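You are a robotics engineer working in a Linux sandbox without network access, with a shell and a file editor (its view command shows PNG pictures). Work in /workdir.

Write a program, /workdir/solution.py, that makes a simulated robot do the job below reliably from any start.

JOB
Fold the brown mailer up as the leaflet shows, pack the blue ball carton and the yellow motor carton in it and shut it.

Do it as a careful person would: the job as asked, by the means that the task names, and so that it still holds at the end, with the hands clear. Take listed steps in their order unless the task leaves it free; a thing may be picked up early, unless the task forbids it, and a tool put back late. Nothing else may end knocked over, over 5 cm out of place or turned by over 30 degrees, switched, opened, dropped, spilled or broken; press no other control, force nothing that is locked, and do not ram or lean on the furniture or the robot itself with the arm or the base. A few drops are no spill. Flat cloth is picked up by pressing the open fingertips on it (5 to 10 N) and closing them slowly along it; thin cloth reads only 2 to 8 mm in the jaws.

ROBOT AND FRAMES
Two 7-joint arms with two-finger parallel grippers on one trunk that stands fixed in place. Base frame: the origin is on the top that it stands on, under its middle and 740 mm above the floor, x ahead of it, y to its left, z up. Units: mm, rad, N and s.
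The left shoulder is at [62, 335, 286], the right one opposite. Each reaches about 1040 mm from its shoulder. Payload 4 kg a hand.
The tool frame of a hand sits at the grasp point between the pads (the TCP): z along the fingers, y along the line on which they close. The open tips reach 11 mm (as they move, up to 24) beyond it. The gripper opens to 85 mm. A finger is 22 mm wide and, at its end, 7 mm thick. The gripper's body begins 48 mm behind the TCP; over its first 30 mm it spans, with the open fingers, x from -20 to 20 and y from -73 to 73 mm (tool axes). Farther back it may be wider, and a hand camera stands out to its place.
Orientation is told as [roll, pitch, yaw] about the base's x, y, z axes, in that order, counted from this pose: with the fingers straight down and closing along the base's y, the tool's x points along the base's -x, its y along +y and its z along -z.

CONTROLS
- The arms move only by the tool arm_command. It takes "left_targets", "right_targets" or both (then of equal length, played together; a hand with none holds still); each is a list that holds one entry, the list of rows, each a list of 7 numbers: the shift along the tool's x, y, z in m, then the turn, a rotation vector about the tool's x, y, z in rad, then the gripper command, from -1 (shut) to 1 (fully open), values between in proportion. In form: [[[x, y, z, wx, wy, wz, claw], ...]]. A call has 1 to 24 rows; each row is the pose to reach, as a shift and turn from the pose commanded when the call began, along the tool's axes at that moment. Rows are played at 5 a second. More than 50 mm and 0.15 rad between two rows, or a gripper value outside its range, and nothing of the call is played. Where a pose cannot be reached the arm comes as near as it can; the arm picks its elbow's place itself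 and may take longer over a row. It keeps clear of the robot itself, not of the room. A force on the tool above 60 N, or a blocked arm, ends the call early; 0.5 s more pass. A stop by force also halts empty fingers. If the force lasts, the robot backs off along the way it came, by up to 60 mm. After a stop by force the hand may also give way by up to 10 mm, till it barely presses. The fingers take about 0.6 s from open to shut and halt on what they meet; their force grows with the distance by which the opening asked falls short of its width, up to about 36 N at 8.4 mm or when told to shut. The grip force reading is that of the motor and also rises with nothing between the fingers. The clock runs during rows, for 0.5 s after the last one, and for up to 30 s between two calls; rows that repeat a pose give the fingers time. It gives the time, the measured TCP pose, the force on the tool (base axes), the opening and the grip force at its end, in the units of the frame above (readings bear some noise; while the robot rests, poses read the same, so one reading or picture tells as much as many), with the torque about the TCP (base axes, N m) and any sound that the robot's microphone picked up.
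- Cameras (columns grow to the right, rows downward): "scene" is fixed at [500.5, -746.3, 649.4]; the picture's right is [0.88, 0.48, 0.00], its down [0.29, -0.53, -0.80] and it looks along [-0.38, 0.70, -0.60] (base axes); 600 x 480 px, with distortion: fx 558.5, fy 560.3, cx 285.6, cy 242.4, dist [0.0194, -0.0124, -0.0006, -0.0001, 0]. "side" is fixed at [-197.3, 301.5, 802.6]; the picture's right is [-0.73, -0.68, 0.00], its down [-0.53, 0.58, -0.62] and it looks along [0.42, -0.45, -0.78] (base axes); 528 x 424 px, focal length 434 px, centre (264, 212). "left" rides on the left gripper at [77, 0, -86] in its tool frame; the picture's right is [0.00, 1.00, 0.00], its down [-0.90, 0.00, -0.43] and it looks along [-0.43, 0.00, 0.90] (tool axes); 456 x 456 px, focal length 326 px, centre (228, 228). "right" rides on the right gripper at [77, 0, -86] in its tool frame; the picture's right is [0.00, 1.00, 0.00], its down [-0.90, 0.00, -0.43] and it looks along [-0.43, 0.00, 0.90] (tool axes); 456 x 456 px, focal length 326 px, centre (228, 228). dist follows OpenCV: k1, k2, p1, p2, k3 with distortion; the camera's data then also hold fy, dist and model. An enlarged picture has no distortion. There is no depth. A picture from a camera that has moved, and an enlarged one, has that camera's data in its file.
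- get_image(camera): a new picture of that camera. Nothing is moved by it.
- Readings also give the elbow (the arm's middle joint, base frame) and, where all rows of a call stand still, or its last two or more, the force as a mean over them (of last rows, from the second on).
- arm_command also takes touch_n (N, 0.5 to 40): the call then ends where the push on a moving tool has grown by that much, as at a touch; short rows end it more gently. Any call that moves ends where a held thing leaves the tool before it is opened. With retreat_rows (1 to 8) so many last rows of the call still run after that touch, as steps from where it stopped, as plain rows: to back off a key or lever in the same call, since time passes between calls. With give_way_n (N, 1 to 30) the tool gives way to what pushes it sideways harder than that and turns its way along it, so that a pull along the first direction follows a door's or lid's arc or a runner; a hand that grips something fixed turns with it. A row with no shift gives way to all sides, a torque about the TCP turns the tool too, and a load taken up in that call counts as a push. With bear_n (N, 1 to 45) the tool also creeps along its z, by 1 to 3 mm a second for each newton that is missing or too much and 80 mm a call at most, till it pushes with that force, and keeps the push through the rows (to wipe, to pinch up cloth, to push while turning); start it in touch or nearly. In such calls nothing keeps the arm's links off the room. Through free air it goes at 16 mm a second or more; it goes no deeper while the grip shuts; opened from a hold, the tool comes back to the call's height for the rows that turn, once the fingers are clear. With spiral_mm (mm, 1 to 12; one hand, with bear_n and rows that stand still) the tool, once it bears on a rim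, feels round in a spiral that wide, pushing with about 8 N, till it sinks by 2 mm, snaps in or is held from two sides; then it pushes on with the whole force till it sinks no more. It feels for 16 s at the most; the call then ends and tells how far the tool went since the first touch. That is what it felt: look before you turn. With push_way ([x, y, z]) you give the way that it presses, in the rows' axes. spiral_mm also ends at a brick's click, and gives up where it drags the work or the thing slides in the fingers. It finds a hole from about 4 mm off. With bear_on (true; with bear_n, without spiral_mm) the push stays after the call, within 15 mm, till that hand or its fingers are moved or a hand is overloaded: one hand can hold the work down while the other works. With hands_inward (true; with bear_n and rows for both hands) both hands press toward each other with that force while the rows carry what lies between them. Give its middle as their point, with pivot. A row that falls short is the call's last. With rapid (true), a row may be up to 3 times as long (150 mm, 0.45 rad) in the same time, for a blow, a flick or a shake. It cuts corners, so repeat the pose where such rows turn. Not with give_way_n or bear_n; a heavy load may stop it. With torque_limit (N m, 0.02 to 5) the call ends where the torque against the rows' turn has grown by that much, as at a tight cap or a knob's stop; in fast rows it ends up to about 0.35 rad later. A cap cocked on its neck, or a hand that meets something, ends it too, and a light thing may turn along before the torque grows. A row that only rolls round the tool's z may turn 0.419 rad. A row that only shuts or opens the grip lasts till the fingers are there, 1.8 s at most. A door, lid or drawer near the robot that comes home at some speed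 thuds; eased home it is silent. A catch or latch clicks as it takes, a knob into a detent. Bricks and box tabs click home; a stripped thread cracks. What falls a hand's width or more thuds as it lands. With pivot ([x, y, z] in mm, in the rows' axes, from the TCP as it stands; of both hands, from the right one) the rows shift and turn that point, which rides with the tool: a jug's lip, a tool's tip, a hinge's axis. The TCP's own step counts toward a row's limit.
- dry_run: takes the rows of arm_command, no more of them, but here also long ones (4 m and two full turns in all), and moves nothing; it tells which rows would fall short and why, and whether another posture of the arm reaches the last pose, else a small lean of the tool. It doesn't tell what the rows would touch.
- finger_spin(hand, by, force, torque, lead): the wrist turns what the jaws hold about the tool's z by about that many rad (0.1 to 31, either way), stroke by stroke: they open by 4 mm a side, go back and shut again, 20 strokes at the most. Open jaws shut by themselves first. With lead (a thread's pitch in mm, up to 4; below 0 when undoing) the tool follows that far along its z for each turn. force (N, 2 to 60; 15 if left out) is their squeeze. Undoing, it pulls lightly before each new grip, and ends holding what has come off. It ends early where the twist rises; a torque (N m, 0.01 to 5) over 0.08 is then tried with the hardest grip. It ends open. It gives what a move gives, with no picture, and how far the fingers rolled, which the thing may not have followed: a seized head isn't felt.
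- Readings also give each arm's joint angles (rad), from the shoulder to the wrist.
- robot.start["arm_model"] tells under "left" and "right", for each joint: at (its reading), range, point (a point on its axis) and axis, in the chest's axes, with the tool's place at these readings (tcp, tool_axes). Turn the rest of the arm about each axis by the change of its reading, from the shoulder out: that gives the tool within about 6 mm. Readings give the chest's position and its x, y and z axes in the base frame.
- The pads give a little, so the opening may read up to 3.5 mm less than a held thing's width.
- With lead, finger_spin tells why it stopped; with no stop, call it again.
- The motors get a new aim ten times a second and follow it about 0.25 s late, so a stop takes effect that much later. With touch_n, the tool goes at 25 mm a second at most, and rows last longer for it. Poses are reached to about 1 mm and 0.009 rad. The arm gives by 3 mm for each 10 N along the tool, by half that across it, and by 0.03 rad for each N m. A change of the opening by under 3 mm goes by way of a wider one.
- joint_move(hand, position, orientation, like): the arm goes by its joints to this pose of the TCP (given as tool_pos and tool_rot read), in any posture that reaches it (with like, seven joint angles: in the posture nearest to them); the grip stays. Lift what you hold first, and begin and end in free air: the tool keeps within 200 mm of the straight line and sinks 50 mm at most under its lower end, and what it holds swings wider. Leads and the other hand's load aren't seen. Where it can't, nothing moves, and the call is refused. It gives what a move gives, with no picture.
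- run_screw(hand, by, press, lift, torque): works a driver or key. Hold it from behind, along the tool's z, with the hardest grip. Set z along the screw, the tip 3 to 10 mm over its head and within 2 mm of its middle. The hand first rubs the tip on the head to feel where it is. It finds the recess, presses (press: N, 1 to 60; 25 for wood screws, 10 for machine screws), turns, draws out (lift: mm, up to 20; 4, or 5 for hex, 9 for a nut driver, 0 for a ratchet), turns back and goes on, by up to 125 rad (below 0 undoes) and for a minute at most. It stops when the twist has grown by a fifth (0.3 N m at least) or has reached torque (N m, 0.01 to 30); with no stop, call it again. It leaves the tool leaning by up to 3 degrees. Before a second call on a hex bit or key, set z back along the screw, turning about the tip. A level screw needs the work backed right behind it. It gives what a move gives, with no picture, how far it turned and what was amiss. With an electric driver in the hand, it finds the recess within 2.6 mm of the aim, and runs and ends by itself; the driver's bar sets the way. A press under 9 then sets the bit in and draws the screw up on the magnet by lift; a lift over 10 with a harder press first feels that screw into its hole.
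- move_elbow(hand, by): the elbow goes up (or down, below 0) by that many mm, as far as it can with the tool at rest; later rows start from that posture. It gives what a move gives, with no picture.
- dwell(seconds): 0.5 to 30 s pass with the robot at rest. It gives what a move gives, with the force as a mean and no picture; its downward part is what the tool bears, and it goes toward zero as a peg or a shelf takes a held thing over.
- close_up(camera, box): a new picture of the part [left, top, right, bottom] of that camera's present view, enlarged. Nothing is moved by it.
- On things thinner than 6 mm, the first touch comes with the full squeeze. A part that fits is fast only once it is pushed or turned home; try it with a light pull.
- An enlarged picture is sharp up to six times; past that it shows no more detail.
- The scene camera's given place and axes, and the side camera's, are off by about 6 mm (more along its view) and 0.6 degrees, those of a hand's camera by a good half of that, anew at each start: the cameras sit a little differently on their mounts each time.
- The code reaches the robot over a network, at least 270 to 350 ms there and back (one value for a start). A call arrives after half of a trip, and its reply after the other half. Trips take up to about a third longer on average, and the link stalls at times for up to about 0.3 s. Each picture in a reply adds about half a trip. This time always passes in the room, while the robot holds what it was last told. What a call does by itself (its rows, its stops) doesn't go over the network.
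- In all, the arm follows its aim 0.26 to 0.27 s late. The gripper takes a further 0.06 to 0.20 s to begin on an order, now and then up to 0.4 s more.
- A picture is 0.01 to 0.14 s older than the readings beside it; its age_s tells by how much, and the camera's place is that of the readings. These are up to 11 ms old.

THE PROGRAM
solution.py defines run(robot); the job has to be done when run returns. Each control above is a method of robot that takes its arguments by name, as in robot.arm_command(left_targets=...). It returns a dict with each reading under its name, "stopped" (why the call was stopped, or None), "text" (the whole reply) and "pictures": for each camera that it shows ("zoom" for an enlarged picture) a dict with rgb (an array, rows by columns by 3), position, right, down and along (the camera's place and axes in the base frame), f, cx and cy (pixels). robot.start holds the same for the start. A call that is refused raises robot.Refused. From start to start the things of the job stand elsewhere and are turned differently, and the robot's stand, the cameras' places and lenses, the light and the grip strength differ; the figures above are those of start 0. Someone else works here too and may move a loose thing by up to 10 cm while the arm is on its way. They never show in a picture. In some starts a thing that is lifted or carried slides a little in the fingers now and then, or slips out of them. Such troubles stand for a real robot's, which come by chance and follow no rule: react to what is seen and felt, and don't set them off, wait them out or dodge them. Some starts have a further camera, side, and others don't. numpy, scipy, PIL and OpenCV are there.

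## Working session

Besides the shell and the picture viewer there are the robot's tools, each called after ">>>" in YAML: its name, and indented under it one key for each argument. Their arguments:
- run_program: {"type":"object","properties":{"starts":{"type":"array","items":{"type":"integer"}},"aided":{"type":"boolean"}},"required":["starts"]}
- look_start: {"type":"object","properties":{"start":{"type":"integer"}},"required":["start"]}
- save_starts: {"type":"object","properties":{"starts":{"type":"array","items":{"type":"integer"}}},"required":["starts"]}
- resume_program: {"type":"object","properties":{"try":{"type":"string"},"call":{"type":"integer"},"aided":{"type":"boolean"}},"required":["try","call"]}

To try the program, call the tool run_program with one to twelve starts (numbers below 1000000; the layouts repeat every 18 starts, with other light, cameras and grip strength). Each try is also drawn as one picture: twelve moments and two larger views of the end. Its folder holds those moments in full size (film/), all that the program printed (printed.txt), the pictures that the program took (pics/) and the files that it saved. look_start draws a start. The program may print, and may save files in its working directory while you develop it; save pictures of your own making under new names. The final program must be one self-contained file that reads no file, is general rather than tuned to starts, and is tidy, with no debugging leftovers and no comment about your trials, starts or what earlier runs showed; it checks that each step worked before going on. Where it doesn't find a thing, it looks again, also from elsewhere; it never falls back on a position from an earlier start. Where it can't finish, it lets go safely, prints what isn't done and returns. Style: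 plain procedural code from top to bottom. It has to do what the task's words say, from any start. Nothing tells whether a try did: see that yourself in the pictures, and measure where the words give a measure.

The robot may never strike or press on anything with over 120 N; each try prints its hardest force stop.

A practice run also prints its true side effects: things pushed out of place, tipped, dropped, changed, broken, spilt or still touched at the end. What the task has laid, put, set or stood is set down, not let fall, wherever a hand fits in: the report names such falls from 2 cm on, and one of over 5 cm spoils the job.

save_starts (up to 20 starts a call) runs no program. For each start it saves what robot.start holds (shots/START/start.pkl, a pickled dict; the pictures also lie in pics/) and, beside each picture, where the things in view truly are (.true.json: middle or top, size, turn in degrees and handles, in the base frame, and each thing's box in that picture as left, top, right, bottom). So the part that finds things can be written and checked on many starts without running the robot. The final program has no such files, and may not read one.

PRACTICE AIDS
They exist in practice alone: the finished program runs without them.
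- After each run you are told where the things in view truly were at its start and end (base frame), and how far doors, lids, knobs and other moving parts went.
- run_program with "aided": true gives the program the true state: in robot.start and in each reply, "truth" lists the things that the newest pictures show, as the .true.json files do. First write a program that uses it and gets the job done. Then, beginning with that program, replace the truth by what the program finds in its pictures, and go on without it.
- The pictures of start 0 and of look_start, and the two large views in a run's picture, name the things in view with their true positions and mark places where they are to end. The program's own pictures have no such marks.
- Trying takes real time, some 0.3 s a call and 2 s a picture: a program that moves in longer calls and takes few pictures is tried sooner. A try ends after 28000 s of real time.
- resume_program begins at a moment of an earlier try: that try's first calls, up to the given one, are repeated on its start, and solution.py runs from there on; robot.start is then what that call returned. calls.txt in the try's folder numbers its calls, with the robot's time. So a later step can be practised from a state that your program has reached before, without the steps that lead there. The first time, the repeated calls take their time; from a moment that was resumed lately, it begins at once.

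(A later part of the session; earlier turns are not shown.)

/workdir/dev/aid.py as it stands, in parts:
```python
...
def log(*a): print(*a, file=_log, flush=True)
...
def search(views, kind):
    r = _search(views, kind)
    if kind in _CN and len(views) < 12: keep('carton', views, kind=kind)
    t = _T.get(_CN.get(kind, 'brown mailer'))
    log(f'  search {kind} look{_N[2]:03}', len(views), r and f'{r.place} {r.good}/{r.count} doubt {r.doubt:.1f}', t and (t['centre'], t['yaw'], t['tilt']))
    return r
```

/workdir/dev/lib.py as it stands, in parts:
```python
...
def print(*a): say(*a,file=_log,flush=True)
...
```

>>> run_program:
  starts: [0,2,4,6,9,16,3,5]
  aided: true

```text
start 0: the program ran to its end; ended at 947 s after 438 calls; force stops 0; side effects: none; picture: runs/037_start0/film.png
truly, at the start (base frame, mm): brown mailer middle [229.0, -193.0, 2.0], turned 63.0 degrees; blue ball carton middle [104.0, 119.0, 13.0], turned 3.0 degrees; brown mailer inside top [225.0, -191.0, 3.0], turned 63.0 degrees; yellow motor carton middle [94.0, 195.0, 14.0], turned 12.0 degrees; brown mailer front wall middle [304.0, -232.0, 2.0], turned to -0.0 degrees (shut 90.0, open 0.0); brown mailer left front ear middle [251.0, -332.0, 2.0], turned to -0.0 degrees (shut 90.0, open 0.0); brown mailer right front ear middle [355.0, -130.0, 2.0], turned to -0.0 degrees (shut 90.0, open 0.0); brown mailer right inner wall middle [316.0, -23.0, 2.0], turned to -0.0 degrees (shut 90.0, open 0.0); brown mailer left outer wall middle [172.0, -303.0, 2.0], turned to 0.0 degrees (shut 90.0, open 0.0); brown mailer right outer wall middle [286.0, -83.0, 2.0], turned to 0.0 degrees (shut 90.0, open 0.0); brown mailer right wall top middle [301.0, -53.0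, 2.0], turned to -0.0 degrees (shut 90.0, open 0.0); brown mailer left wall top middle [157.0, -334.0, 2.0], turned to -0.0 degrees (shut 90.0, open 0.0); brown mailer back wall middle [154.0, -154.0, 2.0], turned to -0.0 degrees (shut 90.0, open 0.0); brown mailer left inner wall middle [142.0, -363.0, 2.0], turned to -0.0 degrees (shut 90.0, open 0.0); brown mailer left back ear middle [103.0, -256.0, 2.0], turned to 0.0 degrees (shut 90.0, open 0.0); brown mailer right back ear middle [207.0, -54.0, 2.0], turned to 0.0 degrees (shut 90.0, open 0.0)
truly, at the end (base frame, mm): brown mailer middle [241.0, -469.0, 2.0], turned -15.0 degrees; brown mailer left wall top middle [154.0, -446.0, 63.0], turned to 88.4 degrees (shut 90.0, open 0.0); brown mailer front wall middle [227.0, -521.0, 32.0], turned to 89.1 degrees (shut 90.0, open 0.0); brown mailer tuck flap middle [228.0, -518.0, 31.0], turned to 88.3 degrees (shut 90.0, open 0.0); brown mailer left outer wall middle [151.0, -445.0, 32.0], turned to 89.5 degrees (shut 90.0, open 0.0); brown mailer lid middle [241.0, -468.0, 60.0], turned to 91.3 degrees (shut 90.0, open 0.0); brown mailer left inner wall middle [158.0, -447.0, 33.0], turned to 90.9 degrees (shut 90.0, open 0.0); brown mailer right wall top middle [328.0, -492.0, 63.0], turned to 86.7 degrees (shut 90.0, open 0.0); brown mailer back wall middle [255.0, -417.0, 32.0], turned to 91.3 degrees (shut 90.0, open 0.0); brown mailer right lid wing middle [319.0, -488.0, 38.0], turned to 95.7 degrees (shut 90.0, open 0.0); brown mailer right inner wall middle [325.0, -491.0, 33.0], turned to 92.6 degrees (shut 90.0, open 0.0); brown mailer right outer wall middle [332.0, -492.0, 32.0], turned to 89.6 degrees (shut 90.0, open 0.0)
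truly, parts that move: brown mailer front wall turns from 90 (shut) to 0 (open) degrees: -0 at the start, -0 to 141.9 on the way, 89.1 at the end; brown mailer left front ear turns from 90 (shut) to 0 (open) degrees: -0 at the start, -14.5 to 145.9 on the way, 89.5 at the end; brown mailer right front ear turns from 90 (shut) to 0 (open) degrees: -0 at the start, -14.5 to 145.4 on the way, 89.5 at the end; brown mailer right inner wall turns from 90 (shut) to 0 (open) degrees: -0 at the start, -0 to 109.1 on the way, 92.6 at the end; brown mailer left outer wall turns from 90 (shut) to 0 (open) degrees: 0 at the start, -0.6 to 90.3 on the way, 89.5 at the end; brown mailer right outer wall turns from 90 (shut) to 0 (open) degrees: 0 at the start, -0.4 to 90.5 on the way, 89.6 at the end; brown mailer right wall top turns from 90 (shut) to 0 (open) degrees: -0 at the start, -0 to 93.9 on the way, 86.7 at the end; brown mailer left wall top turns from 90 (shut) to 0 (open) degrees: -0 at the start, -0 to 90.9 on the way, 88.4 at the end
#35 t64 survey; #60 t136 raise_front; #113 t249 raise_back; #143 t308 fold_ears; #176 t385 fold_ears; #223 t487 roll_side; #261 t572 roll_side; #287 t630 pack; #312 t683 pack; #350 t755 fold_wing; #374 t805 fold_wing; #436 t935 shut_lid; The mailer is folded, packed and shut.

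start 2: the program ran to its end; ended at 961 s after 445 calls; force stops 0; side effects: none; picture: runs/037_start2/film.png
truly, at the start (base frame, mm): brown mailer middle [249.0, 201.0, 2.0], turned 85.0 degrees; blue ball carton middle [136.0, 632.0, 13.0], turned 135.0 degrees; brown mailer inside top [245.0, 201.0, 3.0], turned 85.0 degrees; yellow motor carton middle [87.0, 574.0, 14.0], turned 145.0 degrees; order tray middle [111.0, 603.0, 5.0], turned 140.0 degrees; brown mailer left front ear middle [321.0, 80.0, 2.0], turned to -0.0 degrees (shut 90.0, open 0.0); brown mailer left wall top middle [234.0, 44.0, 2.0], turned to -0.0 degrees (shut 90.0, open 0.0); brown mailer left outer wall middle [238.0, 77.0, 2.0], turned to 0.0 degrees (shut 90.0, open 0.0); brown mailer left inner wall middle [232.0, 10.0, 2.0], turned to -0.0 degrees (shut 90.0, open 0.0); brown mailer front wall middle [332.0, 193.0, 2.0], turned to -0.0 degrees (shut 90.0, open 0.0); brown mailer left back ear middle [156.0, 95.0, 2.0], turned to 0.0 degrees (shut 90.0, open 0.0); brown mailer back wall middle [164.0, 208.0, 2.0], turned to -0.0 degrees (shut 90.0, open 0.0); brown mailer right front ear middle [341.0, 307.0, 2.0], turned to -0.0 degrees (shut 90.0, open 0.0); brown mailer left lid wing middle [72.0, 112.0, 2.0], turned to 0.0 degrees (shut 90.0, open 0.0); brown mailer right outer wall middle [260.0, 324.0, 2.0], turned to 0.0 degrees (shut 90.0, open 0.0); brown mailer right inner wall middle [266.0, 391.0, 2.0], turned to -0.0 degrees (shut 90.0, open 0.0)
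truly, at the end (base frame, mm): brown mailer middle [245.0, 157.0, 2.0], turned 1.0 degrees; brown mailer right wall top middle [336.0, 158.0, 63.0], turned to 81.4 degrees (shut 90.0, open 0.0); brown mailer lid middle [245.0, 157.0, 60.0], turned to 91.3 degrees (shut 90.0, open 0.0); brown mailer back wall middle [245.0, 210.0, 32.0], turned to 91.3 degrees (shut 90.0, open 0.0); brown mailer right inner wall middle [332.0, 158.0, 34.0], turned to 97.8 degrees (shut 90.0, open 0.0); brown mailer right outer wall middle [339.0, 158.0, 32.0], turned to 89.6 degrees (shut 90.0, open 0.0); brown mailer left wall top middle [155.0, 156.0, 63.0], turned to 86.3 degrees (shut 90.0, open 0.0); brown mailer tuck flap middle [246.0, 106.0, 31.0], turned to 88.3 degrees (shut 90.0, open 0.0); brown mailer front wall middle [246.0, 103.0, 32.0], turned to 89.1 degrees (shut 90.0, open 0.0); brown mailer left inner wall middle [159.0, 156.0, 33.0], turned to 93.1 degrees (shut 90.0, open 0.0); brown mailer left outer wall middle [152.0, 156.0, 32.0], turned to 89.6 degrees (shut 90.0, open 0.0)
truly, parts that move: brown mailer left front ear turns from 90 (shut) to 0 (open) degrees: -0 at the start, -13.8 to 147 on the way, 89.5 at the end; brown mailer left wall top turns from 90 (shut) to 0 (open) degrees: -0 at the start, -0 to 91.3 on the way, 86.3 at the end; brown mailer left outer wall turns from 90 (shut) to 0 (open) degrees: 0 at the start, 0 to 90.4 on the way, 89.6 at the end; brown mailer left inner wall turns from 90 (shut) to 0 (open) degrees: -0 at the start, -0 to 109.8 on the way, 93.1 at the end; brown mailer front wall turns from 90 (shut) to 0 (open) degrees: -0 at the start, -0 to 141.5 on the way, 89.1 at the end; brown mailer left back ear turns from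 90 (shut) to 0 (open) degrees: 0 at the start, -28.3 to 147.7 on the way, 89.4 at the end; brown mailer back wall turns from 90 (shut) to 0 (open) degrees: -0 at the start, -1 to 148.5 on the way, 91.3 at the end; brown mailer right front ear turns from 90 (shut) to 0 (open) degrees: -0 at the start, -13.8 to 145.6 on the way, 89.5 at the end
#36 t73 survey; #60 t138 raise_front; #113 t258 raise_back; #142 t331 fold_ears; #175 t399 fold_ears; #208 t472 roll_side; #246 t553 roll_side; Trying again, since the blue carton was not found.
#281 t620 pack; #308 t673 pack; #333 t721 fold_wing; #374 t798 fold_wing; #443 t951 shut_lid; The mailer is folded, packed and shut.

start 4: the program ran to its end; ended at 951 s after 405 calls; force stops 0; side effects: none; picture: runs/037_start4/film.png
truly, at the start (base frame, mm): brown mailer middle [223.0, -62.0, 2.0], turned 72.0 degrees; blue ball carton middle [403.0, 282.0, 13.0], turned -122.0 degrees; brown mailer inside top [219.0, -60.0, 3.0], turned 72.0 degrees; yellow motor carton middle [471.0, 247.0, 14.0], turned -112.0 degrees; order tray middle [437.0, 264.0, 5.0], turned -117.0 degrees; brown mailer front wall middle [303.0, -87.0, 2.0], turned to -0.0 degrees (shut 90.0, open 0.0); brown mailer right front ear middle [337.0, 21.0, 2.0], turned to -0.0 degrees (shut 90.0, open 0.0); brown mailer right outer wall middle [261.0, 57.0, 2.0], turned to 0.0 degrees (shut 90.0, open 0.0); brown mailer right inner wall middle [282.0, 120.0, 2.0], turned to -0.0 degrees (shut 90.0, open 0.0); brown mailer right wall top middle [272.0, 89.0, 2.0], turned to -0.0 degrees (shut 90.0, open 0.0); brown mailer left front ear middle [268.0, -195.0, 2.0], turned to -0.0 degrees (shut 90.0, open 0.0); brown mailer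 left outer wall middle [185.0, -180.0, 2.0], turned to 0.0 degrees (shut 90.0, open 0.0); brown mailer right back ear middle [179.0, 72.0, 2.0], turned to 0.0 degrees (shut 90.0, open 0.0); brown mailer back wall middle [143.0, -36.0, 2.0], turned to -0.0 degrees (shut 90.0, open 0.0); brown mailer left wall top middle [175.0, -212.0, 2.0], turned to -0.0 degrees (shut 90.0, open 0.0); brown mailer left back ear middle [109.0, -144.0, 2.0], turned to 0.0 degrees (shut 90.0, open 0.0)
truly, at the end (base frame, mm): brown mailer middle [264.0, -74.0, 2.0], turned -60.0 degrees; blue ball carton middle [403.0, 282.0, 13.0], turned -122.0 degrees; brown mailer inside top [268.0, -72.0, 3.0], turned -60.0 degrees; yellow motor carton middle [471.0, 247.0, 14.0], turned -112.0 degrees; brown mailer tuck flap middle [328.0, -37.0, 193.0], turned to 0.6 degrees (shut 90.0, open 0.0); brown mailer left lid wing middle [269.0, 50.0, 115.0], turned to 0.1 degrees (shut 90.0, open 0.0); brown mailer right lid wing middle [373.0, -131.0, 115.0], turned to 1.3 degrees (shut 90.0, open 0.0); brown mailer lid middle [321.0, -41.0, 114.0], turned to 0.5 degrees (shut 90.0, open 0.0); brown mailer right wall top middle [330.0, -188.0, 53.0], turned to 38.4 degrees (shut 90.0, open 0.0); brown mailer right inner wall middle [316.0, -163.0, 66.0], turned to 71.3 degrees (shut 90.0, open 0.0); brown mailer left back ear middle [247.0, 24.0, 33.0], turned to 81.6 degrees (shut 90.0, open 0.0); brown mailer right front ear middle [281.0, -172.0, 33.0], turned to 81.5 degrees (shut 90.0, open 0.0); brown mailer right outer wall middle [321.0, -171.0, 25.0], turned to 51.1 degrees (shut 90.0, open 0.0); brown mailer right back ear middle [340.0, -137.0, 33.0], turned to 82.5 degrees (shut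 90.0, open 0.0); order tray middle [437.0, 264.0, 5.0], turned -117.0 degrees; brown mailer left inner wall middle [168.0, 92.0, 3.0], turned to 0.8 degrees (shut 90.0, open 0.0)
truly, parts that move: brown mailer front wall turns from 90 (shut) to 0 (open) degrees: -0 at the start, -0 to 142.8 on the way, 83 at the end; brown mailer right front ear turns from 90 (shut) to 0 (open) degrees: -0 at the start, -17.5 to 144.7 on the way, 81.5 at the end; brown mailer right outer wall turns from 90 (shut) to 0 (open) degrees: 0 at the start, 0 to 90.4 on the way, 51.1 at the end; brown mailer right inner wall turns from 90 (shut) to 0 (open) degrees: -0 at the start, -0 to 118.9 on the way, 71.3 at the end; brown mailer right wall top turns from 90 (shut) to 0 (open) degrees: -0 at the start, -0 to 71.6 on the way, 38.4 at the end; brown mailer left front ear turns from 90 (shut) to 0 (open) degrees: -0 at the start, -17.5 to 147.6 on the way, 82.5 at the end; brown mailer left outer wall turns from 90 (shut) to 0 (open) degrees: 0 at the start, -0.1 to 11.4 on the way, 0.4 at the end; brown mailer right back ear turns from 90 (shut) to 0 (open) degrees: 0 at the start, -28.7 to 147.4 on the way, 82.5 at the end
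#35 t65 survey; #60 t139 raise_front; #98 t229 raise_back; #126 t289 fold_ears; #161 t384 fold_ears; Trying again, since the tabs of a side wall did not click home.
Trying again, since the tabs of a side wall did not click home.
Trying again, since the tabs of a side wall did not click home.
Trying again, since the tabs of a side wall did not click home.
Stopped, since the tabs of a side wall did not click home. Not done: locking the first side wall, locking the other side wall, packing the blue carton, packing the yellow carton, folding the first wing, folding the other wing, shutting the lid.

start 6: the program ran to its end; ended at 743 s after 352 calls; force stops 0; side effects: none; picture: runs/037_start6/film.png
truly, at the start (base frame, mm): brown mailer middle [189.0, -193.0, 2.0], turned 37.0 degrees; blue ball carton middle [457.0, 121.0, 13.0], turned -57.0 degrees; brown mailer inside top [187.0, -190.0, 3.0], turned 37.0 degrees; yellow motor carton middle [517.0, 168.0, 14.0], turned -48.0 degrees; order tray middle [487.0, 144.0, 5.0], turned -52.0 degrees; brown mailer right front ear middle [330.0, -192.0, 2.0], turned to -0.0 degrees (shut 90.0, open 0.0); brown mailer right inner wall middle [343.0, -79.0, 2.0], turned to -0.0 degrees (shut 90.0, open 0.0); brown mailer right wall top middle [316.0, -99.0, 2.0], turned to -0.0 degrees (shut 90.0, open 0.0); brown mailer front wall middle [240.0, -261.0, 2.0], turned to -0.0 degrees (shut 90.0, open 0.0); brown mailer right outer wall middle [289.0, -119.0, 2.0], turned to 0.0 degrees (shut 90.0, open 0.0); brown mailer right back ear middle [231.0, -58.0, 2.0], turned to 0.0 degrees (shut 90.0, open 0.0); brown mailer right lid wing middle [173.0, 4.0, 2.0], turned to 0.0 degrees (shut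 90.0, open 0.0); brown mailer left front ear middle [148.0, -328.0, 2.0], turned to -0.0 degrees (shut 90.0, open 0.0)
truly, at the end (base frame, mm): brown mailer middle [302.0, -80.0, 2.0], turned 150.0 degrees; blue ball carton middle [327.0, -90.0, 12.0], turned -120.0 degrees; brown mailer inside top [300.0, -83.0, 3.0], turned 150.0 degrees; yellow motor carton middle [517.0, 168.0, 14.0], turned -48.0 degrees; brown mailer left lid wing middle [360.0, -189.0, 115.0], turned to 0.1 degrees (shut 90.0, open 0.0); brown mailer tuck flap middle [266.0, -144.0, 193.0], turned to 0.8 degrees (shut 90.0, open 0.0); order tray middle [487.0, 144.0, 5.0], turned -52.0 degrees; brown mailer left wall top middle [381.0, -125.0, 63.0], turned to 84.4 degrees (shut 90.0, open 0.0); brown mailer lid middle [269.0, -137.0, 114.0], turned to 0.5 degrees (shut 90.0, open 0.0); brown mailer left outer wall middle [383.0, -126.0, 32.0], turned to 89.6 degrees (shut 90.0, open 0.0); brown mailer back wall middle [274.0, -129.0, 32.0], turned to 83.7 degrees (shut 90.0, open 0.0); brown mailer front wall middle [329.0, -33.0, 32.0], turned to 90.0 degrees (shut 90.0, open 0.0); brown mailer right lid wing middle [179.0, -84.0, 115.0], turned to 1.2 degrees (shut 90.0, open 0.0); brown mailer right wall top middle [224.0, -35.0, 63.0], turned to 80.0 degrees (shut 90.0, open 0.0); brown mailer right front ear middle [240.0, -9.0, 31.0], turned to 89.5 degrees (shut 90.0, open 0.0); brown mailer right inner wall middle [228.0, -37.0, 34.0], turned to 99.2 degrees (shut 90.0, open 0.0)
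truly, parts that move: brown mailer right front ear turns from 90 (shut) to 0 (open) degrees: -0 at the start, -12.8 to 142.4 on the way, 89.5 at the end; brown mailer right inner wall turns from 90 (shut) to 0 (open) degrees: -0 at the start, -0 to 110.3 on the way, 99.2 at the end; brown mailer right wall top turns from 90 (shut) to 0 (open) degrees: -0 at the start, -0 to 80.1 on the way, 80 at the end; brown mailer front wall turns from 90 (shut) to 0 (open) degrees: -0 at the start, -0 to 141.1 on the way, 90 at the end; brown mailer right outer wall turns from 90 (shut) to 0 (open) degrees: 0 at the start, 0 to 90 on the way, 89.6 at the end; brown mailer right back ear turns from 90 (shut) to 0 (open) degrees: 0 at the start, -28.6 to 145.9 on the way, 89.4 at the end; brown mailer right lid wing turns from 90 (shut) to 0 (open) degrees: 0 at the start, 0 to 6.4 on the way, 1.2 at the end; brown mailer left front ear turns from 90 (shut) to 0 (open) degrees: -0 at the start, -12.8 to 147.5 on the way, 89.5 at the end
#36 t71 survey; #71 t165 raise_front; #113 t266 raise_back; #141 t327 fold_ears; #174 t410 fold_ears; #207 t488 roll_side; #246 t591 roll_side; Trying again, since the blue carton has been moved.
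Trying again, since the blue carton has been moved.
#298 t674 pack; Trying again, since the yellow carton has been moved.
Trying again, since the yellow carton has been moved.
Trying again, since the yellow carton has been moved.
Trying again, since the yellow carton has been moved.
Stopped, since the yellow carton has been moved. Not done: packing the yellow carton, folding the first wing, folding the other wing, shutting the lid.

start 9: the program ran to its end; ended at 1142 s after 595 calls; force stops 0; side effects: none; picture: runs/037_start9/film.png
truly, at the start (base frame, mm): brown mailer middle [149.0, 158.0, 2.0], turned 51.0 degrees; blue ball carton middle [97.0, 605.0, 13.0], turned -146.0 degrees; brown mailer inside top [145.0, 160.0, 3.0], turned 51.0 degrees; yellow motor carton middle [144.0, 546.0, 14.0], turned -137.0 degrees; order tray middle [121.0, 576.0, 5.0], turned -142.0 degrees; brown mailer right front ear middle [285.0, 194.0, 2.0], turned to -0.0 degrees (shut 90.0, open 0.0); brown mailer front wall middle [214.0, 105.0, 2.0], turned to -0.0 degrees (shut 90.0, open 0.0); brown mailer right outer wall middle [226.0, 254.0, 2.0], turned to 0.0 degrees (shut 90.0, open 0.0); brown mailer right wall top middle [248.0, 281.0, 2.0], turned to -0.0 degrees (shut 90.0, open 0.0); brown mailer right inner wall middle [268.0, 307.0, 2.0], turned to -0.0 degrees (shut 90.0, open 0.0); brown mailer left front ear middle [142.0, 17.0, 2.0], turned to -0.0 degrees (shut 90.0, open 0.0); brown mailer right back ear middle [155.0, 299.0, 2.0], turned to 0.0 degrees (shut 90.0, open 0.0); brown mailer right lid wing middle [83.0, 344.0, 2.0], turned to 0.0 degrees (shut 90.0, open 0.0)
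truly, at the end (base frame, mm): brown mailer middle [152.0, -112.0, 2.0], turned 105.0 degrees; blue ball carton middle [163.0, -137.0, 12.0], turned -165.0 degrees; brown mailer inside top [148.0, -113.0, 3.0], turned 105.0 degrees; yellow motor carton middle [142.0, -86.0, 13.0], turned -165.0 degrees; brown mailer left lid wing middle [132.0, -199.0, 117.0], turned to 96.7 degrees (shut 90.0, open 0.0); brown mailer tuck flap middle [85.0, -130.0, 194.0], turned to 0.4 degrees (shut 90.0, open 0.0); brown mailer left wall top middle [175.0, -199.0, 63.0], turned to 90.7 degrees (shut 90.0, open 0.0); brown mailer left outer wall middle [176.0, -202.0, 32.0], turned to 89.5 degrees (shut 90.0, open 0.0); brown mailer left inner wall middle [174.0, -195.0, 32.0], turned to 88.6 degrees (shut 90.0, open 0.0); brown mailer lid middle [91.0, -128.0, 115.0], turned to 0.8 degrees (shut 90.0, open 0.0); brown mailer left back ear middle [144.0, -207.0, 33.0], turned to 89.4 degrees (shut 90.0, open 0.0); brown mailer front wall middle [204.0, -98.0, 32.0], turned to 90.2 degrees (shut 90.0, open 0.0); brown mailer right lid wing middle [92.0, -46.0, 117.0], turned to 98.0 degrees (shut 90.0, open 0.0); brown mailer right wall top middle [129.0, -25.0, 63.0], turned to 85.5 degrees (shut 90.0, open 0.0); brown mailer right outer wall middle [128.0, -21.0, 32.0], turned to 89.5 degrees (shut 90.0, open 0.0); brown mailer right inner wall middle [130.0, -28.0, 33.0], turned to 93.8 degrees (shut 90.0, open 0.0)
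truly, parts that move: brown mailer right front ear turns from 90 (shut) to 0 (open) degrees: -0 at the start, -11.1 to 141 on the way, 89.5 at the end; brown mailer front wall turns from 90 (shut) to 0 (open) degrees: -0 at the start, -0 to 140.2 on the way, 90.2 at the end; brown mailer right outer wall turns from 90 (shut) to 0 (open) degrees: 0 at the start, -0.2 to 90.1 on the way, 89.5 at the end; brown mailer right wall top turns from 90 (shut) to 0 (open) degrees: -0 at the start, -0 to 90.6 on the way, 85.5 at the end; brown mailer right inner wall turns from 90 (shut) to 0 (open) degrees: -0 at the start, -0 to 108.9 on the way, 93.8 at the end; brown mailer left front ear turns from 90 (shut) to 0 (open) degrees: -0 at the start, -11.1 to 147.4 on the way, 89.5 at the end; brown mailer right back ear turns from 90 (shut) to 0 (open) degrees: 0 at the start, -28.9 to 146.8 on the way, 89.4 at the end; brown mailer right lid wing turns from 90 (shut) to 0 (open) degrees: 0 at the start, 0 to 166.9 on the way, 98 at the end
#36 t70 survey; #89 t187 raise_front; #129 t278 raise_back; #169 t369 fold_ears; #202 t439 fold_ears; #248 t540 roll_side; #289 t632 roll_side; Trying again, since the blue carton was not found.
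#325 t690 pack; #351 t741 pack; #394 t823 fold_wing; #436 t905 fold_wing; The hands could not stand clear: the left hand did not get through
Trying again, since the right hand did not get through.
Trying again, since the right hand did not get through.
Trying again, since the right hand did not get through.
Trying again, since the right hand did not get through.
Stopped, since the right hand did not get through. Not done: shutting the lid.

start 16: the program ran to its end; ended at 931 s after 433 calls; force stops 0; side effects: none; picture: runs/037_start16/film.png
truly, at the start (base frame, mm): brown mailer middle [273.0, -153.0, 2.0], turned 77.0 degrees; blue ball carton middle [226.0, 251.0, 13.0], turned -78.0 degrees; brown mailer inside top [269.0, -152.0, 3.0], turned 77.0 degrees; yellow motor carton middle [299.0, 273.0, 14.0], turned -68.0 degrees; brown mailer front wall middle [355.0, -172.0, 2.0], turned to -0.0 degrees (shut 90.0, open 0.0); brown mailer right front ear middle [380.0, -61.0, 2.0], turned to -0.0 degrees (shut 90.0, open 0.0); order tray middle [262.0, 262.0, 5.0], turned -73.0 degrees; brown mailer left front ear middle [329.0, -283.0, 2.0], turned to -0.0 degrees (shut 90.0, open 0.0); brown mailer right outer wall middle [301.0, -32.0, 2.0], turned to 0.0 degrees (shut 90.0, open 0.0); brown mailer left outer wall middle [245.0, -274.0, 2.0], turned to 0.0 degrees (shut 90.0, open 0.0); brown mailer right wall top middle [309.0, 1.0, 2.0], turned to -0.0 degrees (shut 90.0, open 0.0); brown mailer left wall top middle [238.0, -307.0, 2.0], turned to -0.0 degrees (shut 90.0, open 0.0); brown mailer right inner wall middle [316.0, 33.0, 2.0], turned to -0.0 degrees (shut 90.0, open 0.0); brown mailer back wall middle [191.0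, -134.0, 2.0], turned to -0.0 degrees (shut 90.0, open 0.0); brown mailer left inner wall middle [230.0, -339.0, 2.0], turned to -0.0 degrees (shut 90.0, open 0.0); brown mailer right back ear middle [218.0, -24.0, 2.0], turned to 0.0 degrees (shut 90.0, open 0.0)
truly, at the end (base frame, mm): brown mailer middle [267.0, -171.0, 2.0], turned 165.0 degrees; brown mailer left wall top middle [354.0, -194.0, 63.0], turned to 85.7 degrees (shut 90.0, open 0.0); brown mailer left lid wing middle [343.0, -192.0, 38.0], turned to 97.9 degrees (shut 90.0, open 0.0); brown mailer back wall middle [253.0, -222.0, 32.0], turned to 91.3 degrees (shut 90.0, open 0.0); brown mailer left outer wall middle [357.0, -195.0, 32.0], turned to 89.6 degrees (shut 90.0, open 0.0); brown mailer left inner wall middle [350.0, -193.0, 33.0], turned to 93.6 degrees (shut 90.0, open 0.0); brown mailer lid middle [266.0, -171.0, 60.0], turned to 91.3 degrees (shut 90.0, open 0.0); order tray middle [262.0, 262.0, 5.0], turned -73.0 degrees; brown mailer front wall middle [281.0, -118.0, 32.0], turned to 89.1 degrees (shut 90.0, open 0.0); brown mailer right wall top middle [179.0, -147.0, 63.0], turned to 87.9 degrees (shut 90.0, open 0.0); brown mailer tuck flap middle [280.0, -121.0, 31.0], turned to 88.3 degrees (shut 90.0, open 0.0); brown mailer right lid wing middle [190.0, -151.0, 38.0], turned to 98.5 degrees (shut 90.0, open 0.0); brown mailer right inner wall middle [183.0, -148.0, 33.0], turned to 91.4 degrees (shut 90.0, open 0.0); brown mailer right outer wall middle [176.0, -146.0, 32.0], turned to 89.5 degrees (shut 90.0, open 0.0)
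truly, parts that move: brown mailer front wall turns from 90 (shut) to 0 (open) degrees: -0 at the start, -0 to 140.3 on the way, 89.1 at the end; brown mailer right front ear turns from 90 (shut) to 0 (open) degrees: -0 at the start, -11.2 to 146.7 on the way, 89.5 at the end; brown mailer left front ear turns from 90 (shut) to 0 (open) degrees: -0 at the start, -11.2 to 141 on the way, 89.5 at the end; brown mailer right outer wall turns from 90 (shut) to 0 (open) degrees: 0 at the start, -0.2 to 90.4 on the way, 89.5 at the end; brown mailer left outer wall turns from 90 (shut) to 0 (open) degrees: 0 at the start, 0 to 90.3 on the way, 89.6 at the end; brown mailer right wall top turns from 90 (shut) to 0 (open) degrees: -0 at the start, -0 to 90.5 on the way, 87.9 at the end; brown mailer left wall top turns from 90 (shut) to 0 (open) degrees: -0 at the start, -0 to 87.8 on the way, 85.7 at the end; brown mailer right inner wall turns from 90 (shut) to 0 (open) degrees: -0 at the start, -0 to 109.4 on the way, 91.4 at the end
#36 t66 survey; #61 t140 raise_front; #101 t229 raise_back; #130 t290 fold_ears; #163 t357 fold_ears; #191 t424 roll_side; #232 t522 roll_side; #258 t582 pack; #285 t626 pack; #327 t707 fold_wing; #368 t794 fold_wing; #431 t923 shut_lid; The mailer is folded, packed and shut.

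start 3: the program ran to its end; ended at 1029 s after 444 calls; force stops 0; side effects: none; picture: runs/037_start3/film.png
truly, at the start (base frame, mm): brown mailer middle [236.0, -146.0, 2.0], turned 106.0 degrees; blue ball carton middle [243.0, 179.0, 13.0], turned -34.0 degrees; brown mailer inside top [232.0, -147.0, 3.0], turned 106.0 degrees; yellow motor carton middle [279.0, 245.0, 14.0], turned -24.0 degrees; brown mailer left front ear middle [348.0, -232.0, 2.0], turned to -0.0 degrees (shut 90.0, open 0.0); brown mailer front wall middle [317.0, -122.0, 2.0], turned to -0.0 degrees (shut 90.0, open 0.0); brown mailer left outer wall middle [271.0, -265.0, 2.0], turned to 0.0 degrees (shut 90.0, open 0.0); brown mailer left wall top middle [281.0, -297.0, 2.0], turned to -0.0 degrees (shut 90.0, open 0.0); brown mailer left inner wall middle [290.0, -329.0, 2.0], turned to -0.0 degrees (shut 90.0, open 0.0); order tray middle [261.0, 212.0, 5.0], turned -29.0 degrees; brown mailer right front ear middle [284.0, -13.0, 2.0], turned to -0.0 degrees (shut 90.0, open 0.0); brown mailer left back ear middle [189.0, -278.0, 2.0], turned to 0.0 degrees (shut 90.0, open 0.0); brown mailer back wall middle [155.0, -170.0, 2.0], turned to -0.0 degrees (shut 90.0, open 0.0); brown mailer right outer wall middle [201.0, -27.0, 2.0], turned to 0.0 degrees (shut 90.0, open 0.0)
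truly, at the end (base frame, mm): brown mailer middle [240.0, -170.0, 2.0], turned 180.0 degrees; brown mailer left wall top middle [330.0, -171.0, 63.0], turned to 87.9 degrees (shut 90.0, open 0.0); brown mailer back wall middle [240.0, -223.0, 32.0], turned to 91.3 degrees (shut 90.0, open 0.0); brown mailer lid middle [240.0, -170.0, 60.0], turned to 91.3 degrees (shut 90.0, open 0.0); brown mailer left lid wing middle [319.0, -172.0, 38.0], turned to 96.8 degrees (shut 90.0, open 0.0); order tray middle [261.0, 212.0, 5.0], turned -29.0 degrees; brown mailer left inner wall middle [326.0, -171.0, 33.0], turned to 91.4 degrees (shut 90.0, open 0.0); brown mailer left outer wall middle [334.0, -171.0, 32.0], turned to 89.5 degrees (shut 90.0, open 0.0); brown mailer right wall top middle [150.0, -169.0, 63.0], turned to 84.2 degrees (shut 90.0, open 0.0); brown mailer right lid wing middle [161.0, -170.0, 38.0], turned to 97.7 degrees (shut 90.0, open 0.0); brown mailer front wall middle [240.0, -116.0, 32.0], turned to 89.1 degrees (shut 90.0, open 0.0); brown mailer tuck flap middle [240.0, -119.0, 31.0], turned to 88.3 degrees (shut 90.0, open 0.0); brown mailer right inner wall middle [154.0, -169.0, 33.0], turned to 95.1 degrees (shut 90.0, open 0.0); brown mailer right outer wall middle [146.0, -169.0, 32.0], turned to 89.6 degrees (shut 90.0, open 0.0)
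truly, parts that move: brown mailer left front ear turns from 90 (shut) to 0 (open) degrees: -0 at the start, -11.9 to 139.3 on the way, 89.5 at the end; brown mailer front wall turns from 90 (shut) to 0 (open) degrees: -0 at the start, -0 to 140.6 on the way, 89.1 at the end; brown mailer left outer wall turns from 90 (shut) to 0 (open) degrees: 0 at the start, -0.1 to 90 on the way, 89.5 at the end; brown mailer left wall top turns from 90 (shut) to 0 (open) degrees: -0 at the start, -0 to 90.1 on the way, 87.9 at the end; brown mailer left inner wall turns from 90 (shut) to 0 (open) degrees: -0 at the start, -0 to 109.4 on the way, 91.4 at the end; brown mailer right front ear turns from 90 (shut) to 0 (open) degrees: -0 at the start, -11.9 to 144.7 on the way, 89.5 at the end; brown mailer left back ear turns from 90 (shut) to 0 (open) degrees: 0 at the start, -28.1 to 148.4 on the way, 89.5 at the end; brown mailer back wall turns from 90 (shut) to 0 (open) degrees: -0 at the start, -0.5 to 148.4 on the way, 91.3 at the end
#36 t71 survey; #61 t150 raise_front; #110 t272 raise_back; #150 t366 fold_ears; #185 t463 fold_ears; #219 t544 roll_side; #258 t632 roll_side; #287 t694 pack; #311 t748 pack; #336 t801 fold_wing; #377 t890 fold_wing; #442 t1018 shut_lid; The mailer is folded, packed and shut.

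start 5: the program ran to its end; ended at 921 s after 429 calls; force stops 0; side effects: none; picture: runs/037_start5/film.png
truly, at the start (base frame, mm): brown mailer middle [230.0, 211.0, 2.0], turned 99.0 degrees; blue ball carton middle [182.0, 597.0, 13.0], turned 117.0 degrees; brown mailer inside top [226.0, 211.0, 3.0], turned 99.0 degrees; yellow motor carton middle [118.0, 557.0, 14.0], turned 126.0 degrees; order tray middle [150.0, 577.0, 5.0], turned 122.0 degrees; brown mailer left front ear middle [330.0, 113.0, 2.0], turned to -0.0 degrees (shut 90.0, open 0.0); brown mailer left inner wall middle [261.0, 23.0, 2.0], turned to -0.0 degrees (shut 90.0, open 0.0); brown mailer left wall top middle [255.0, 56.0, 2.0], turned to -0.0 degrees (shut 90.0, open 0.0); brown mailer left outer wall middle [250.0, 89.0, 2.0], turned to 0.0 degrees (shut 90.0, open 0.0); brown mailer front wall middle [313.0, 225.0, 2.0], turned to -0.0 degrees (shut 90.0, open 0.0); brown mailer left back ear middle [166.0, 86.0, 2.0], turned to 0.0 degrees (shut 90.0, open 0.0); brown mailer back wall middle [146.0, 198.0, 2.0], turned to -0.0 degrees (shut 90.0, open 0.0); brown mailer right inner wall middle [199.0, 400.0, 2.0], turned to -0.0 degrees (shut 90.0, open 0.0); brown mailer left lid wing middle [81.0, 81.0, 2.0], turned to 0.0 degrees (shut 90.0, open 0.0); brown mailer right front ear middle [293.0, 337.0, 2.0], turned to -0.0 degrees (shut 90.0, open 0.0); brown mailer right wall top middle [204.0, 367.0, 2.0], turned to -0.0 degrees (shut 90.0, open 0.0)
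truly, at the end (base frame, mm): brown mailer middle [215.0, 189.0, 2.0], turned 0.0 degrees; brown mailer right wall top middle [305.0, 190.0, 63.0], turned to 84.2 degrees (shut 90.0, open 0.0); brown mailer back wall middle [215.0, 242.0, 32.0], turned to 91.3 degrees (shut 90.0, open 0.0); brown mailer right lid wing middle [294.0, 191.0, 38.0], turned to 98.1 degrees (shut 90.0, open 0.0); brown mailer right outer wall middle [309.0, 190.0, 32.0], turned to 89.6 degrees (shut 90.0, open 0.0); brown mailer right inner wall middle [302.0, 190.0, 33.0], turned to 95.1 degrees (shut 90.0, open 0.0); brown mailer lid middle [215.0, 189.0, 60.0], turned to 91.3 degrees (shut 90.0, open 0.0); brown mailer left wall top middle [125.0, 188.0, 63.0], turned to 88.1 degrees (shut 90.0, open 0.0); order tray middle [150.0, 577.0, 5.0], turned 122.0 degrees; brown mailer tuck flap middle [216.0, 138.0, 31.0], turned to 88.3 degrees (shut 90.0, open 0.0); brown mailer front wall middle [216.0, 135.0, 32.0], turned to 89.1 degrees (shut 90.0, open 0.0); brown mailer left inner wall middle [129.0, 189.0, 33.0], turned to 91.2 degrees (shut 90.0, open 0.0); brown mailer left outer wall middle [122.0, 188.0, 32.0], turned to 89.5 degrees (shut 90.0, open 0.0)
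truly, parts that move: brown mailer left front ear turns from 90 (shut) to 0 (open) degrees: -0 at the start, -17.3 to 150.7 on the way, 89.5 at the end; brown mailer left inner wall turns from 90 (shut) to 0 (open) degrees: -0 at the start, -0 to 102.4 on the way, 91.2 at the end; brown mailer left wall top turns from 90 (shut) to 0 (open) degrees: -0 at the start, -0 to 91.6 on the way, 88.1 at the end; brown mailer left outer wall turns from 90 (shut) to 0 (open) degrees: 0 at the start, -0.1 to 90.4 on the way, 89.5 at the end; brown mailer front wall turns from 90 (shut) to 0 (open) degrees: -0 at the start, -0 to 142.7 on the way, 89.1 at the end; brown mailer left back ear turns from 90 (shut) to 0 (open) degrees: 0 at the start, -28.4 to 150.4 on the way, 89.4 at the end; brown mailer back wall turns from 90 (shut) to 0 (open) degrees: -0 at the start, -0.3 to 148.5 on the way, 91.3 at the end; brown mailer right inner wall turns from 90 (shut) to 0 (open) degrees: -0 at the start, -0 to 109.5 on the way, 95.1 at the end
#36 t73 survey; #60 t137 raise_front; #115 t266 raise_back; #146 t340 fold_ears; #179 t409 fold_ears; #212 t481 roll_side; #250 t561 roll_side; Trying again, since the blue carton was not found.
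#282 t619 pack; #306 t665 pack; #330 t716 fold_wing; #368 t793 fold_wing; #427 t911 shut_lid; The mailer is folded, packed and shut.
```

```bash
cd /workdir
for s in 0 2 3 4 5 6 9 16; do echo "--- $s"; grep -c . runs/037_start$s/log.txt; grep "MISS\|!!" runs/037_start$s/log.txt | cut -c1-160; done; sh dev/sec.sh 037_start4 162 215 200 | head -80
```

```text
--- 0
379
!! back_off None
--- 2
378
!! back_off Failed('the blue carton was not found')
!! back_off None
--- 3
377
!! back_off None
--- 4
363
!! back_off Failed('the tabs of a side wall did not click home')
!! back_off Failed('the tabs of a side wall did not click home')
!! back_off Failed('the tabs of a side wall did not click home')
!! back_off Failed('the tabs of a side wall did not click home')
!! back_off Failed('the tabs of a side wall did not click home')
--- 5
369
!! back_off Failed('the blue carton was not found')
!! back_off None
--- 6
292
!! back_off Failed('the blue carton has been moved')
!! back_off Failed('the blue carton has been moved')
!! back_off Failed('the yellow carton has been moved')
!! back_off Failed('the yellow carton has been moved')
!! back_off Failed('the yellow carton has been moved')
!! back_off Failed('the yellow carton has been moved')
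!! back_off Failed('the yellow carton has been moved')
--- 9
499
!! back_off Failed('the blue carton was not found')
!! back_off Failed('the right hand did not get through')
!! back_off Failed('the right hand did not get through')
!! back_off Failed('the right hand did not get through')
!! back_off Failed('the right hand did not get through')
!! back_off Failed('the right hand did not get through')
--- 16
365
!! back_off None
#162 arrange>slide l tip[-47 -57 27] w2.7 front=90 back=78 +fe=82 +be=82 -fe=83 -be=82 @269,-77,-60
#163 arrange>slide l tip[-58 -54 27] w2.7 @269,-78,-60
 look014 ['sc', 'si', 'ri'] 311/320 doubt 0.6 0.1s [0.1 0.6 0.2] {}
#167 joint approach>swing_to r tip[37 168 281] w0.1
#168 enter>approach r tip[37 166 42] w0.1 +fe=81
#169 roll_side r tip[36 88 44] w0.1 back=86
#170 roll_side r tip[39 57 45] F[-0.8 2.8 0.7] w0.1 front=93 back=93 lid=6 +w=7 @268,-80,-61 tilt3
#171 roll_side r tip[37 70 44] w0.1 front=90 lid=3 +w=2 @269,-78,-60
#172 roll_side r tip[38 168 38] w0.1 back=86
#173 approach>rise r tip[38 167 282] w0.1 back=85
#174 joint approach>swing_to r tip[243 -8 278] w0.1 back=83
#175 enter>approach r tip[243 -12 21] w0.1
#176 roll_side l tip[-65 -53 35] w2.9 back=82 -o=11 @267,-73,-60 tilt12
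#177 roll_side r tip[208 -8 6] w0.1 @268,-72,-60 tilt12
#178 roll_side l tip[-59 -54 27] w2.9 +o=9 +t=6 +i=5 @268,-74,-59
#179 roll_side r tip[130 -8 79] w54.6 back=81 +fe=89 +be=87 +o=80 +t=5 +i=4 @267,-74,-59
#180 roll_side r tip[76 -7 32] w38.9 back=82 +fe=90 +be=90 +o=90 +t=71 +i=70 @268,-75,-60
#181 roll_side r tip[86 -7 12] F[-2.1 -0. -0.5] w20.4 +be=89 +o=89 +t=72 +i=101
#182 roll_side>lock_side r tip[89 -8 12] F[-4.9 0.4 0.4] w9.2 +be=90 +o=90 +t=69 +i=111 @268,-77,-60
#183 roll_side>lock_side r tip[88 -8 12] F[-6.6 -4.2 19.7] w9.2 +t=70 +i=110 @268,-76,-60
#184 roll_side>lock_side r tip[91 -8 14] w40.3 +fe=89 +be=89 +o=89 +t=64 +i=103 @267,-74,-60
#185 roll_side>lock_side r tip[91 -8 83] w0.0 +fe=86 +be=82 +o=45 +t=40 +i=64 @268,-74,-59
#186 roll_side>lock_side r tip[89 -8 71] w0.0 +t=43 +i=71 @267,-74,-59
#187 roll_side>lock_side r tip[89 -8 66] F[-0.2 -1.5 8. ] w0.0 +o=46 +t=44 +i=74 @268,-74,-59
#188 lock_side>press r tip[89 -8 65] F[-0.5 -2.4 21.8] w0.0 +be=83
#189 roll_side>lock_side r tip[88 -9 71] w0.0 +be=82 +o=47 +t=43 +i=70
#190 roll_side>lock_side r tip[88 15 66] F[0.9 -2.6 5.1] w0.0 back=81 +be=85 +o=48 +t=45 +i=73 @269,-73,-59
#191 roll_side>lock_side r tip[87 16 65] F[0.5 -8.3 29. ] w0.0 +be=86 +t=44 +i=74
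#192 lock_side>press r tip[87 16 65] F[0.6 -3.8 18. ] w0.0 back=82 +be=88 +i=75
#193 roll_side>lock_side r tip[88 17 71] w0.0 +be=82 +t=43 +i=70 @267,-74,-59
#194 roll_side>lock_side r tip[88 -27 66] w0.0 +be=84 +o=49 +t=45 +i=73 @267,-75,-60
#195 roll_side>lock_side r tip[88 -27 65] F[-0.4 -2.9 24.8] w0.0 +t=44 +i=74
#196 lock_side>press r tip[88 -27 64] F[-0.2 -2.5 19. ] w0.0 back=83 +be=85 +i=75
#197 roll_side>lock_side r tip[89 -29 71] w0.0 +be=82 +t=43 +i=70
!! back_off Failed('the tabs of a side wall did not click home')
#198 back_off>back_off r tip[87 -29 121] w0.0 +t=40 +i=64 @267,-74,-60
#199 back_off>rise r tip[85 -32 273] w0.0 @268,-74,-60
#200 back_off>set_grip l tip[-59 -54 26] w18.7 front=83 +fe=82
#201 back_off>back_off l tip[-68 -55 76] w18.7
#202 back_off>rise l tip[-68 -54 277] w18.7
#203 joint travel>swing_to l tip[-197 174 317] w18.7
#204 joint travel>swing_to r tip[263 -49 316] w0.0
 look015 ['sc', 'si', 'le', 'ri'] 306/313 doubt 0.5 3.1s [-0.2 0.2 0.3] {}
 choose 1 0.1s [267.8 -73.8 -59.7] side 1 margin 30 {'work': 'right', 'hold': 'left', 'nudge': 'right'} {'work': 0, 'nudge': 55, 'hold': (-58, -10, 1)} {'work': -20.0, 'nudge': 20.0, 'hold': 0.0}
#209 joint approach>swing_to l tip[-58 -60 276] w18.7
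 look016 ['sc', 'si', 'le', 'ri'] 310/316 doubt 0.6 0.2s [-0. -0.9 0.5] {}
#214 take_hold>approach l tip[-52 -56 78] w44.1
#215 hold_front>take_hold l tip[-58 -57 30] w44.1
```

```bash
cd /workdir; cat > dev/side.py <<'E'
import sys,re,glob
for f in sorted(sum((glob.glob(f'/workdir/runs/{a}/log.txt') for a in sys.argv[1:]),[])):
    L=[l for l in open(f) if l.startswith('#')]
    for i,l in enumerate(L):
        if 'lock_side' in l and 'lock_side' not in L[i-1]:
            s='+' if float(re.search(r'tip\[ *(-?\d+)',l).group(1))>0 else '-'
            def g(l,k):
                m=re.search(r' '+re.escape(k)+r'=(-?\d+)',l); return int(m.group(1)) if m else 0
            def tip(l): return list(map(int,re.search(r'tip\[([^]]*)\]',l).group(1).split()))
            def F(l): return [round(float(x)) for x in re.search(r'F\[([^]]*)\]',l).group(1).split()]
            j=i
            while 'lock_side' in L[j]: j+=1
            print(f.split('/')[-2],l.split()[0],s,'back',g(L[i-3],'back'),g(L[i-1],'back'),'front',g(L[i-1],'front'),'|',' | '.join(f"{g(x,s+'t')}/{g(x,s+'i')} z{tip(x)[2]} u{abs(tip(x)[0])} F{F(x)[2]}"+('*' if 'click' in x else '') for x in L[i-2:i+3]),'end',g(L[j-1],s+'t'),j-i, 'click' in ''.join(L[i:j]))
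E
python3 dev/side.py '037_*' '036_*'
```

```text
036_start1 #206 + back 87 87 front 90 | 99/34 z33 u75 F2 | 90/74 z15 u83 F6 | 72/108 z14 u89 F10 | 81/100 z8 u89 F9* | 81/99 z14 u89 F1 end 88 7 True
036_start1 #243 - back 87 87 front 90 | 99/33 z34 u75 F3 | 94/68 z17 u82 F10 | 80/89 z17 u87 F10 | 82/99 z11 u89 F12* | 82/98 z13 u88 F0 end 90 7 True
036_start8 #193 - back 83 84 front 90 | 89/49 z32 u76 F2 | 84/83 z13 u83 F6 | 81/87 z12 u84 F-1 | 72/108 z13 u90 F2 | 74/106 z13 u89 F17 end 81 8 True
036_start8 #236 + back 84 84 front 90 | 91/44 z35 u75 F5 | 76/94 z15 u85 F7 | 80/88 z12 u85 F-1 | 70/110 z12 u90 F0 | 70/110 z12 u90 F9 end 82 8 True
037_start0 #212 - back 84 84 front 90 | 91/45 z33 u75 F2 | 89/76 z15 u83 F7 | 70/110 z14 u90 F9 | 71/109 z14 u89 F28 | 73/106 z14 u90 F-1 end 89 8 True
037_start0 #250 + back 84 85 front 90 | 94/41 z33 u76 F2 | 85/81 z14 u84 F3 | 71/109 z15 u89 F5 | 71/109 z15 u89 F14 | 74/106 z14 u91 F0 end 87 8 True
037_start16 #179 - back 83 84 front 90 | 88/51 z33 u77 F2 | 83/83 z13 u84 F4 | 72/102 z13 u88 F2 | 70/110 z12 u90 F0 | 72/108 z11 u90 F18 end 86 9 True
037_start16 #221 + back 84 84 front 90 | 90/42 z34 u75 F2 | 90/74 z14 u83 F5 | 71/109 z15 u90 F6 | 76/104 z13 u90 F13 | 78/102 z14 u91 F-1 end 88 8 True
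037_start2 #197 + back 82 84 front 90 | 86/53 z33 u76 F2 | 85/81 z13 u83 F3 | 71/109 z14 u89 F8 | 80/100 z9 u88 F10* | 80/99 z14 u90 F0 end 82 8 True
037_start2 #234 - back 84 84 front 90 | 91/47 z31 u76 F0 | 87/79 z13 u83 F0 | 70/110 z13 u90 F1 | 76/104 z13 u89 F15 | 77/102 z13 u91 F0 end 86 8 True
037_start3 #207 + back 82 84 front 90 | 84/55 z32 u76 F0 | 81/87 z11 u84 F3 | 80/88 z11 u86 F0 | 69/111 z12 u91 F-1 | 74/106 z12 u91 F21 end 84 9 True
037_start3 #246 - back 83 84 front 90 | 90/47 z32 u76 F2 | 86/80 z13 u85 F4 | 71/109 z14 u91 F3 | 71/109 z14 u90 F23 | 74/105 z13 u92 F0 end 88 8 True
037_start4 #182 + back 81 82 front 90 | 71/70 z32 u76 F2 | 72/101 z12 u86 F0 | 69/111 z12 u89 F0 | 70/110 z12 u88 F20 | 64/103 z14 u91 F0 end 43 16 False
037_start4 #232 + back 83 83 front 89 | 51/90 z33 u77 F1 | 62/108 z11 u85 F0 | 63/117 z12 u90 F1 | 64/115 z10 u89 F15 | 60/105 z13 u91 F0 end 40 16 False
037_start4 #282 + back 84 82 front 90 | 52/91 z31 u78 F0 | 58/111 z12 u85 F0 | 61/119 z11 u89 F1 | 63/116 z10 u90 F16 | 59/105 z13 u91 F1 end 38 16 False
037_start4 #332 + back 84 82 front 89 | 50/90 z32 u75 F2 | 58/111 z12 u85 F0 | 61/119 z11 u90 F0 | 62/118 z10 u89 F15 | 59/105 z14 u91 F1 end 40 16 False
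037_start4 #382 + back 82 81 front 90 | 50/90 z32 u77 F0 | 59/111 z10 u86 F1 | 59/112 z11 u88 F0 | 61/119 z11 u90 F0 | 62/118 z10 u90 F17 end 38 17 False
037_start5 #201 + back 83 84 front 90 | 89/49 z33 u76 F1 | 80/89 z12 u84 F4 | 71/110 z12 u89 F5 | 71/109 z13 u88 F19 | 72/107 z14 u90 F0 end 84 8 True
037_start5 #238 - back 84 84 front 90 | 92/44 z33 u75 F2 | 86/80 z14 u83 F2 | 78/102 z14 u89 F4 | 78/102 z14 u89 F13 | 78/101 z14 u91 F-1 end 88 8 True
037_start6 #196 + back 81 82 front 90 | 68/71 z32 u75 F1 | 79/89 z12 u84 F0 | 70/110 z13 u89 F0 | 71/109 z11 u89 F16 | 71/108 z14 u90 F0 end 80 8 True
037_start6 #235 - back 83 84 front 90 | 88/50 z32 u77 F0 | 85/81 z12 u83 F1 | 71/109 z13 u89 F1 | 76/104 z10 u89 F14 | 77/102 z14 u91 F1 end 84 8 True
037_start9 #237 + back 84 84 front 90 | 91/46 z32 u75 F2 | 80/88 z13 u84 F5 | 71/109 z13 u90 F5 | 76/104 z10 u89 F17 | 77/102 z14 u91 F0 end 86 8 True
037_start9 #277 - back 84 85 front 90 | 93/42 z33 u76 F1 | 80/88 z13 u85 F4 | 70/108 z14 u90 F0 | 70/110 z13 u90 F3 | 71/109 z13 u90 F23 end 91 9 True
```

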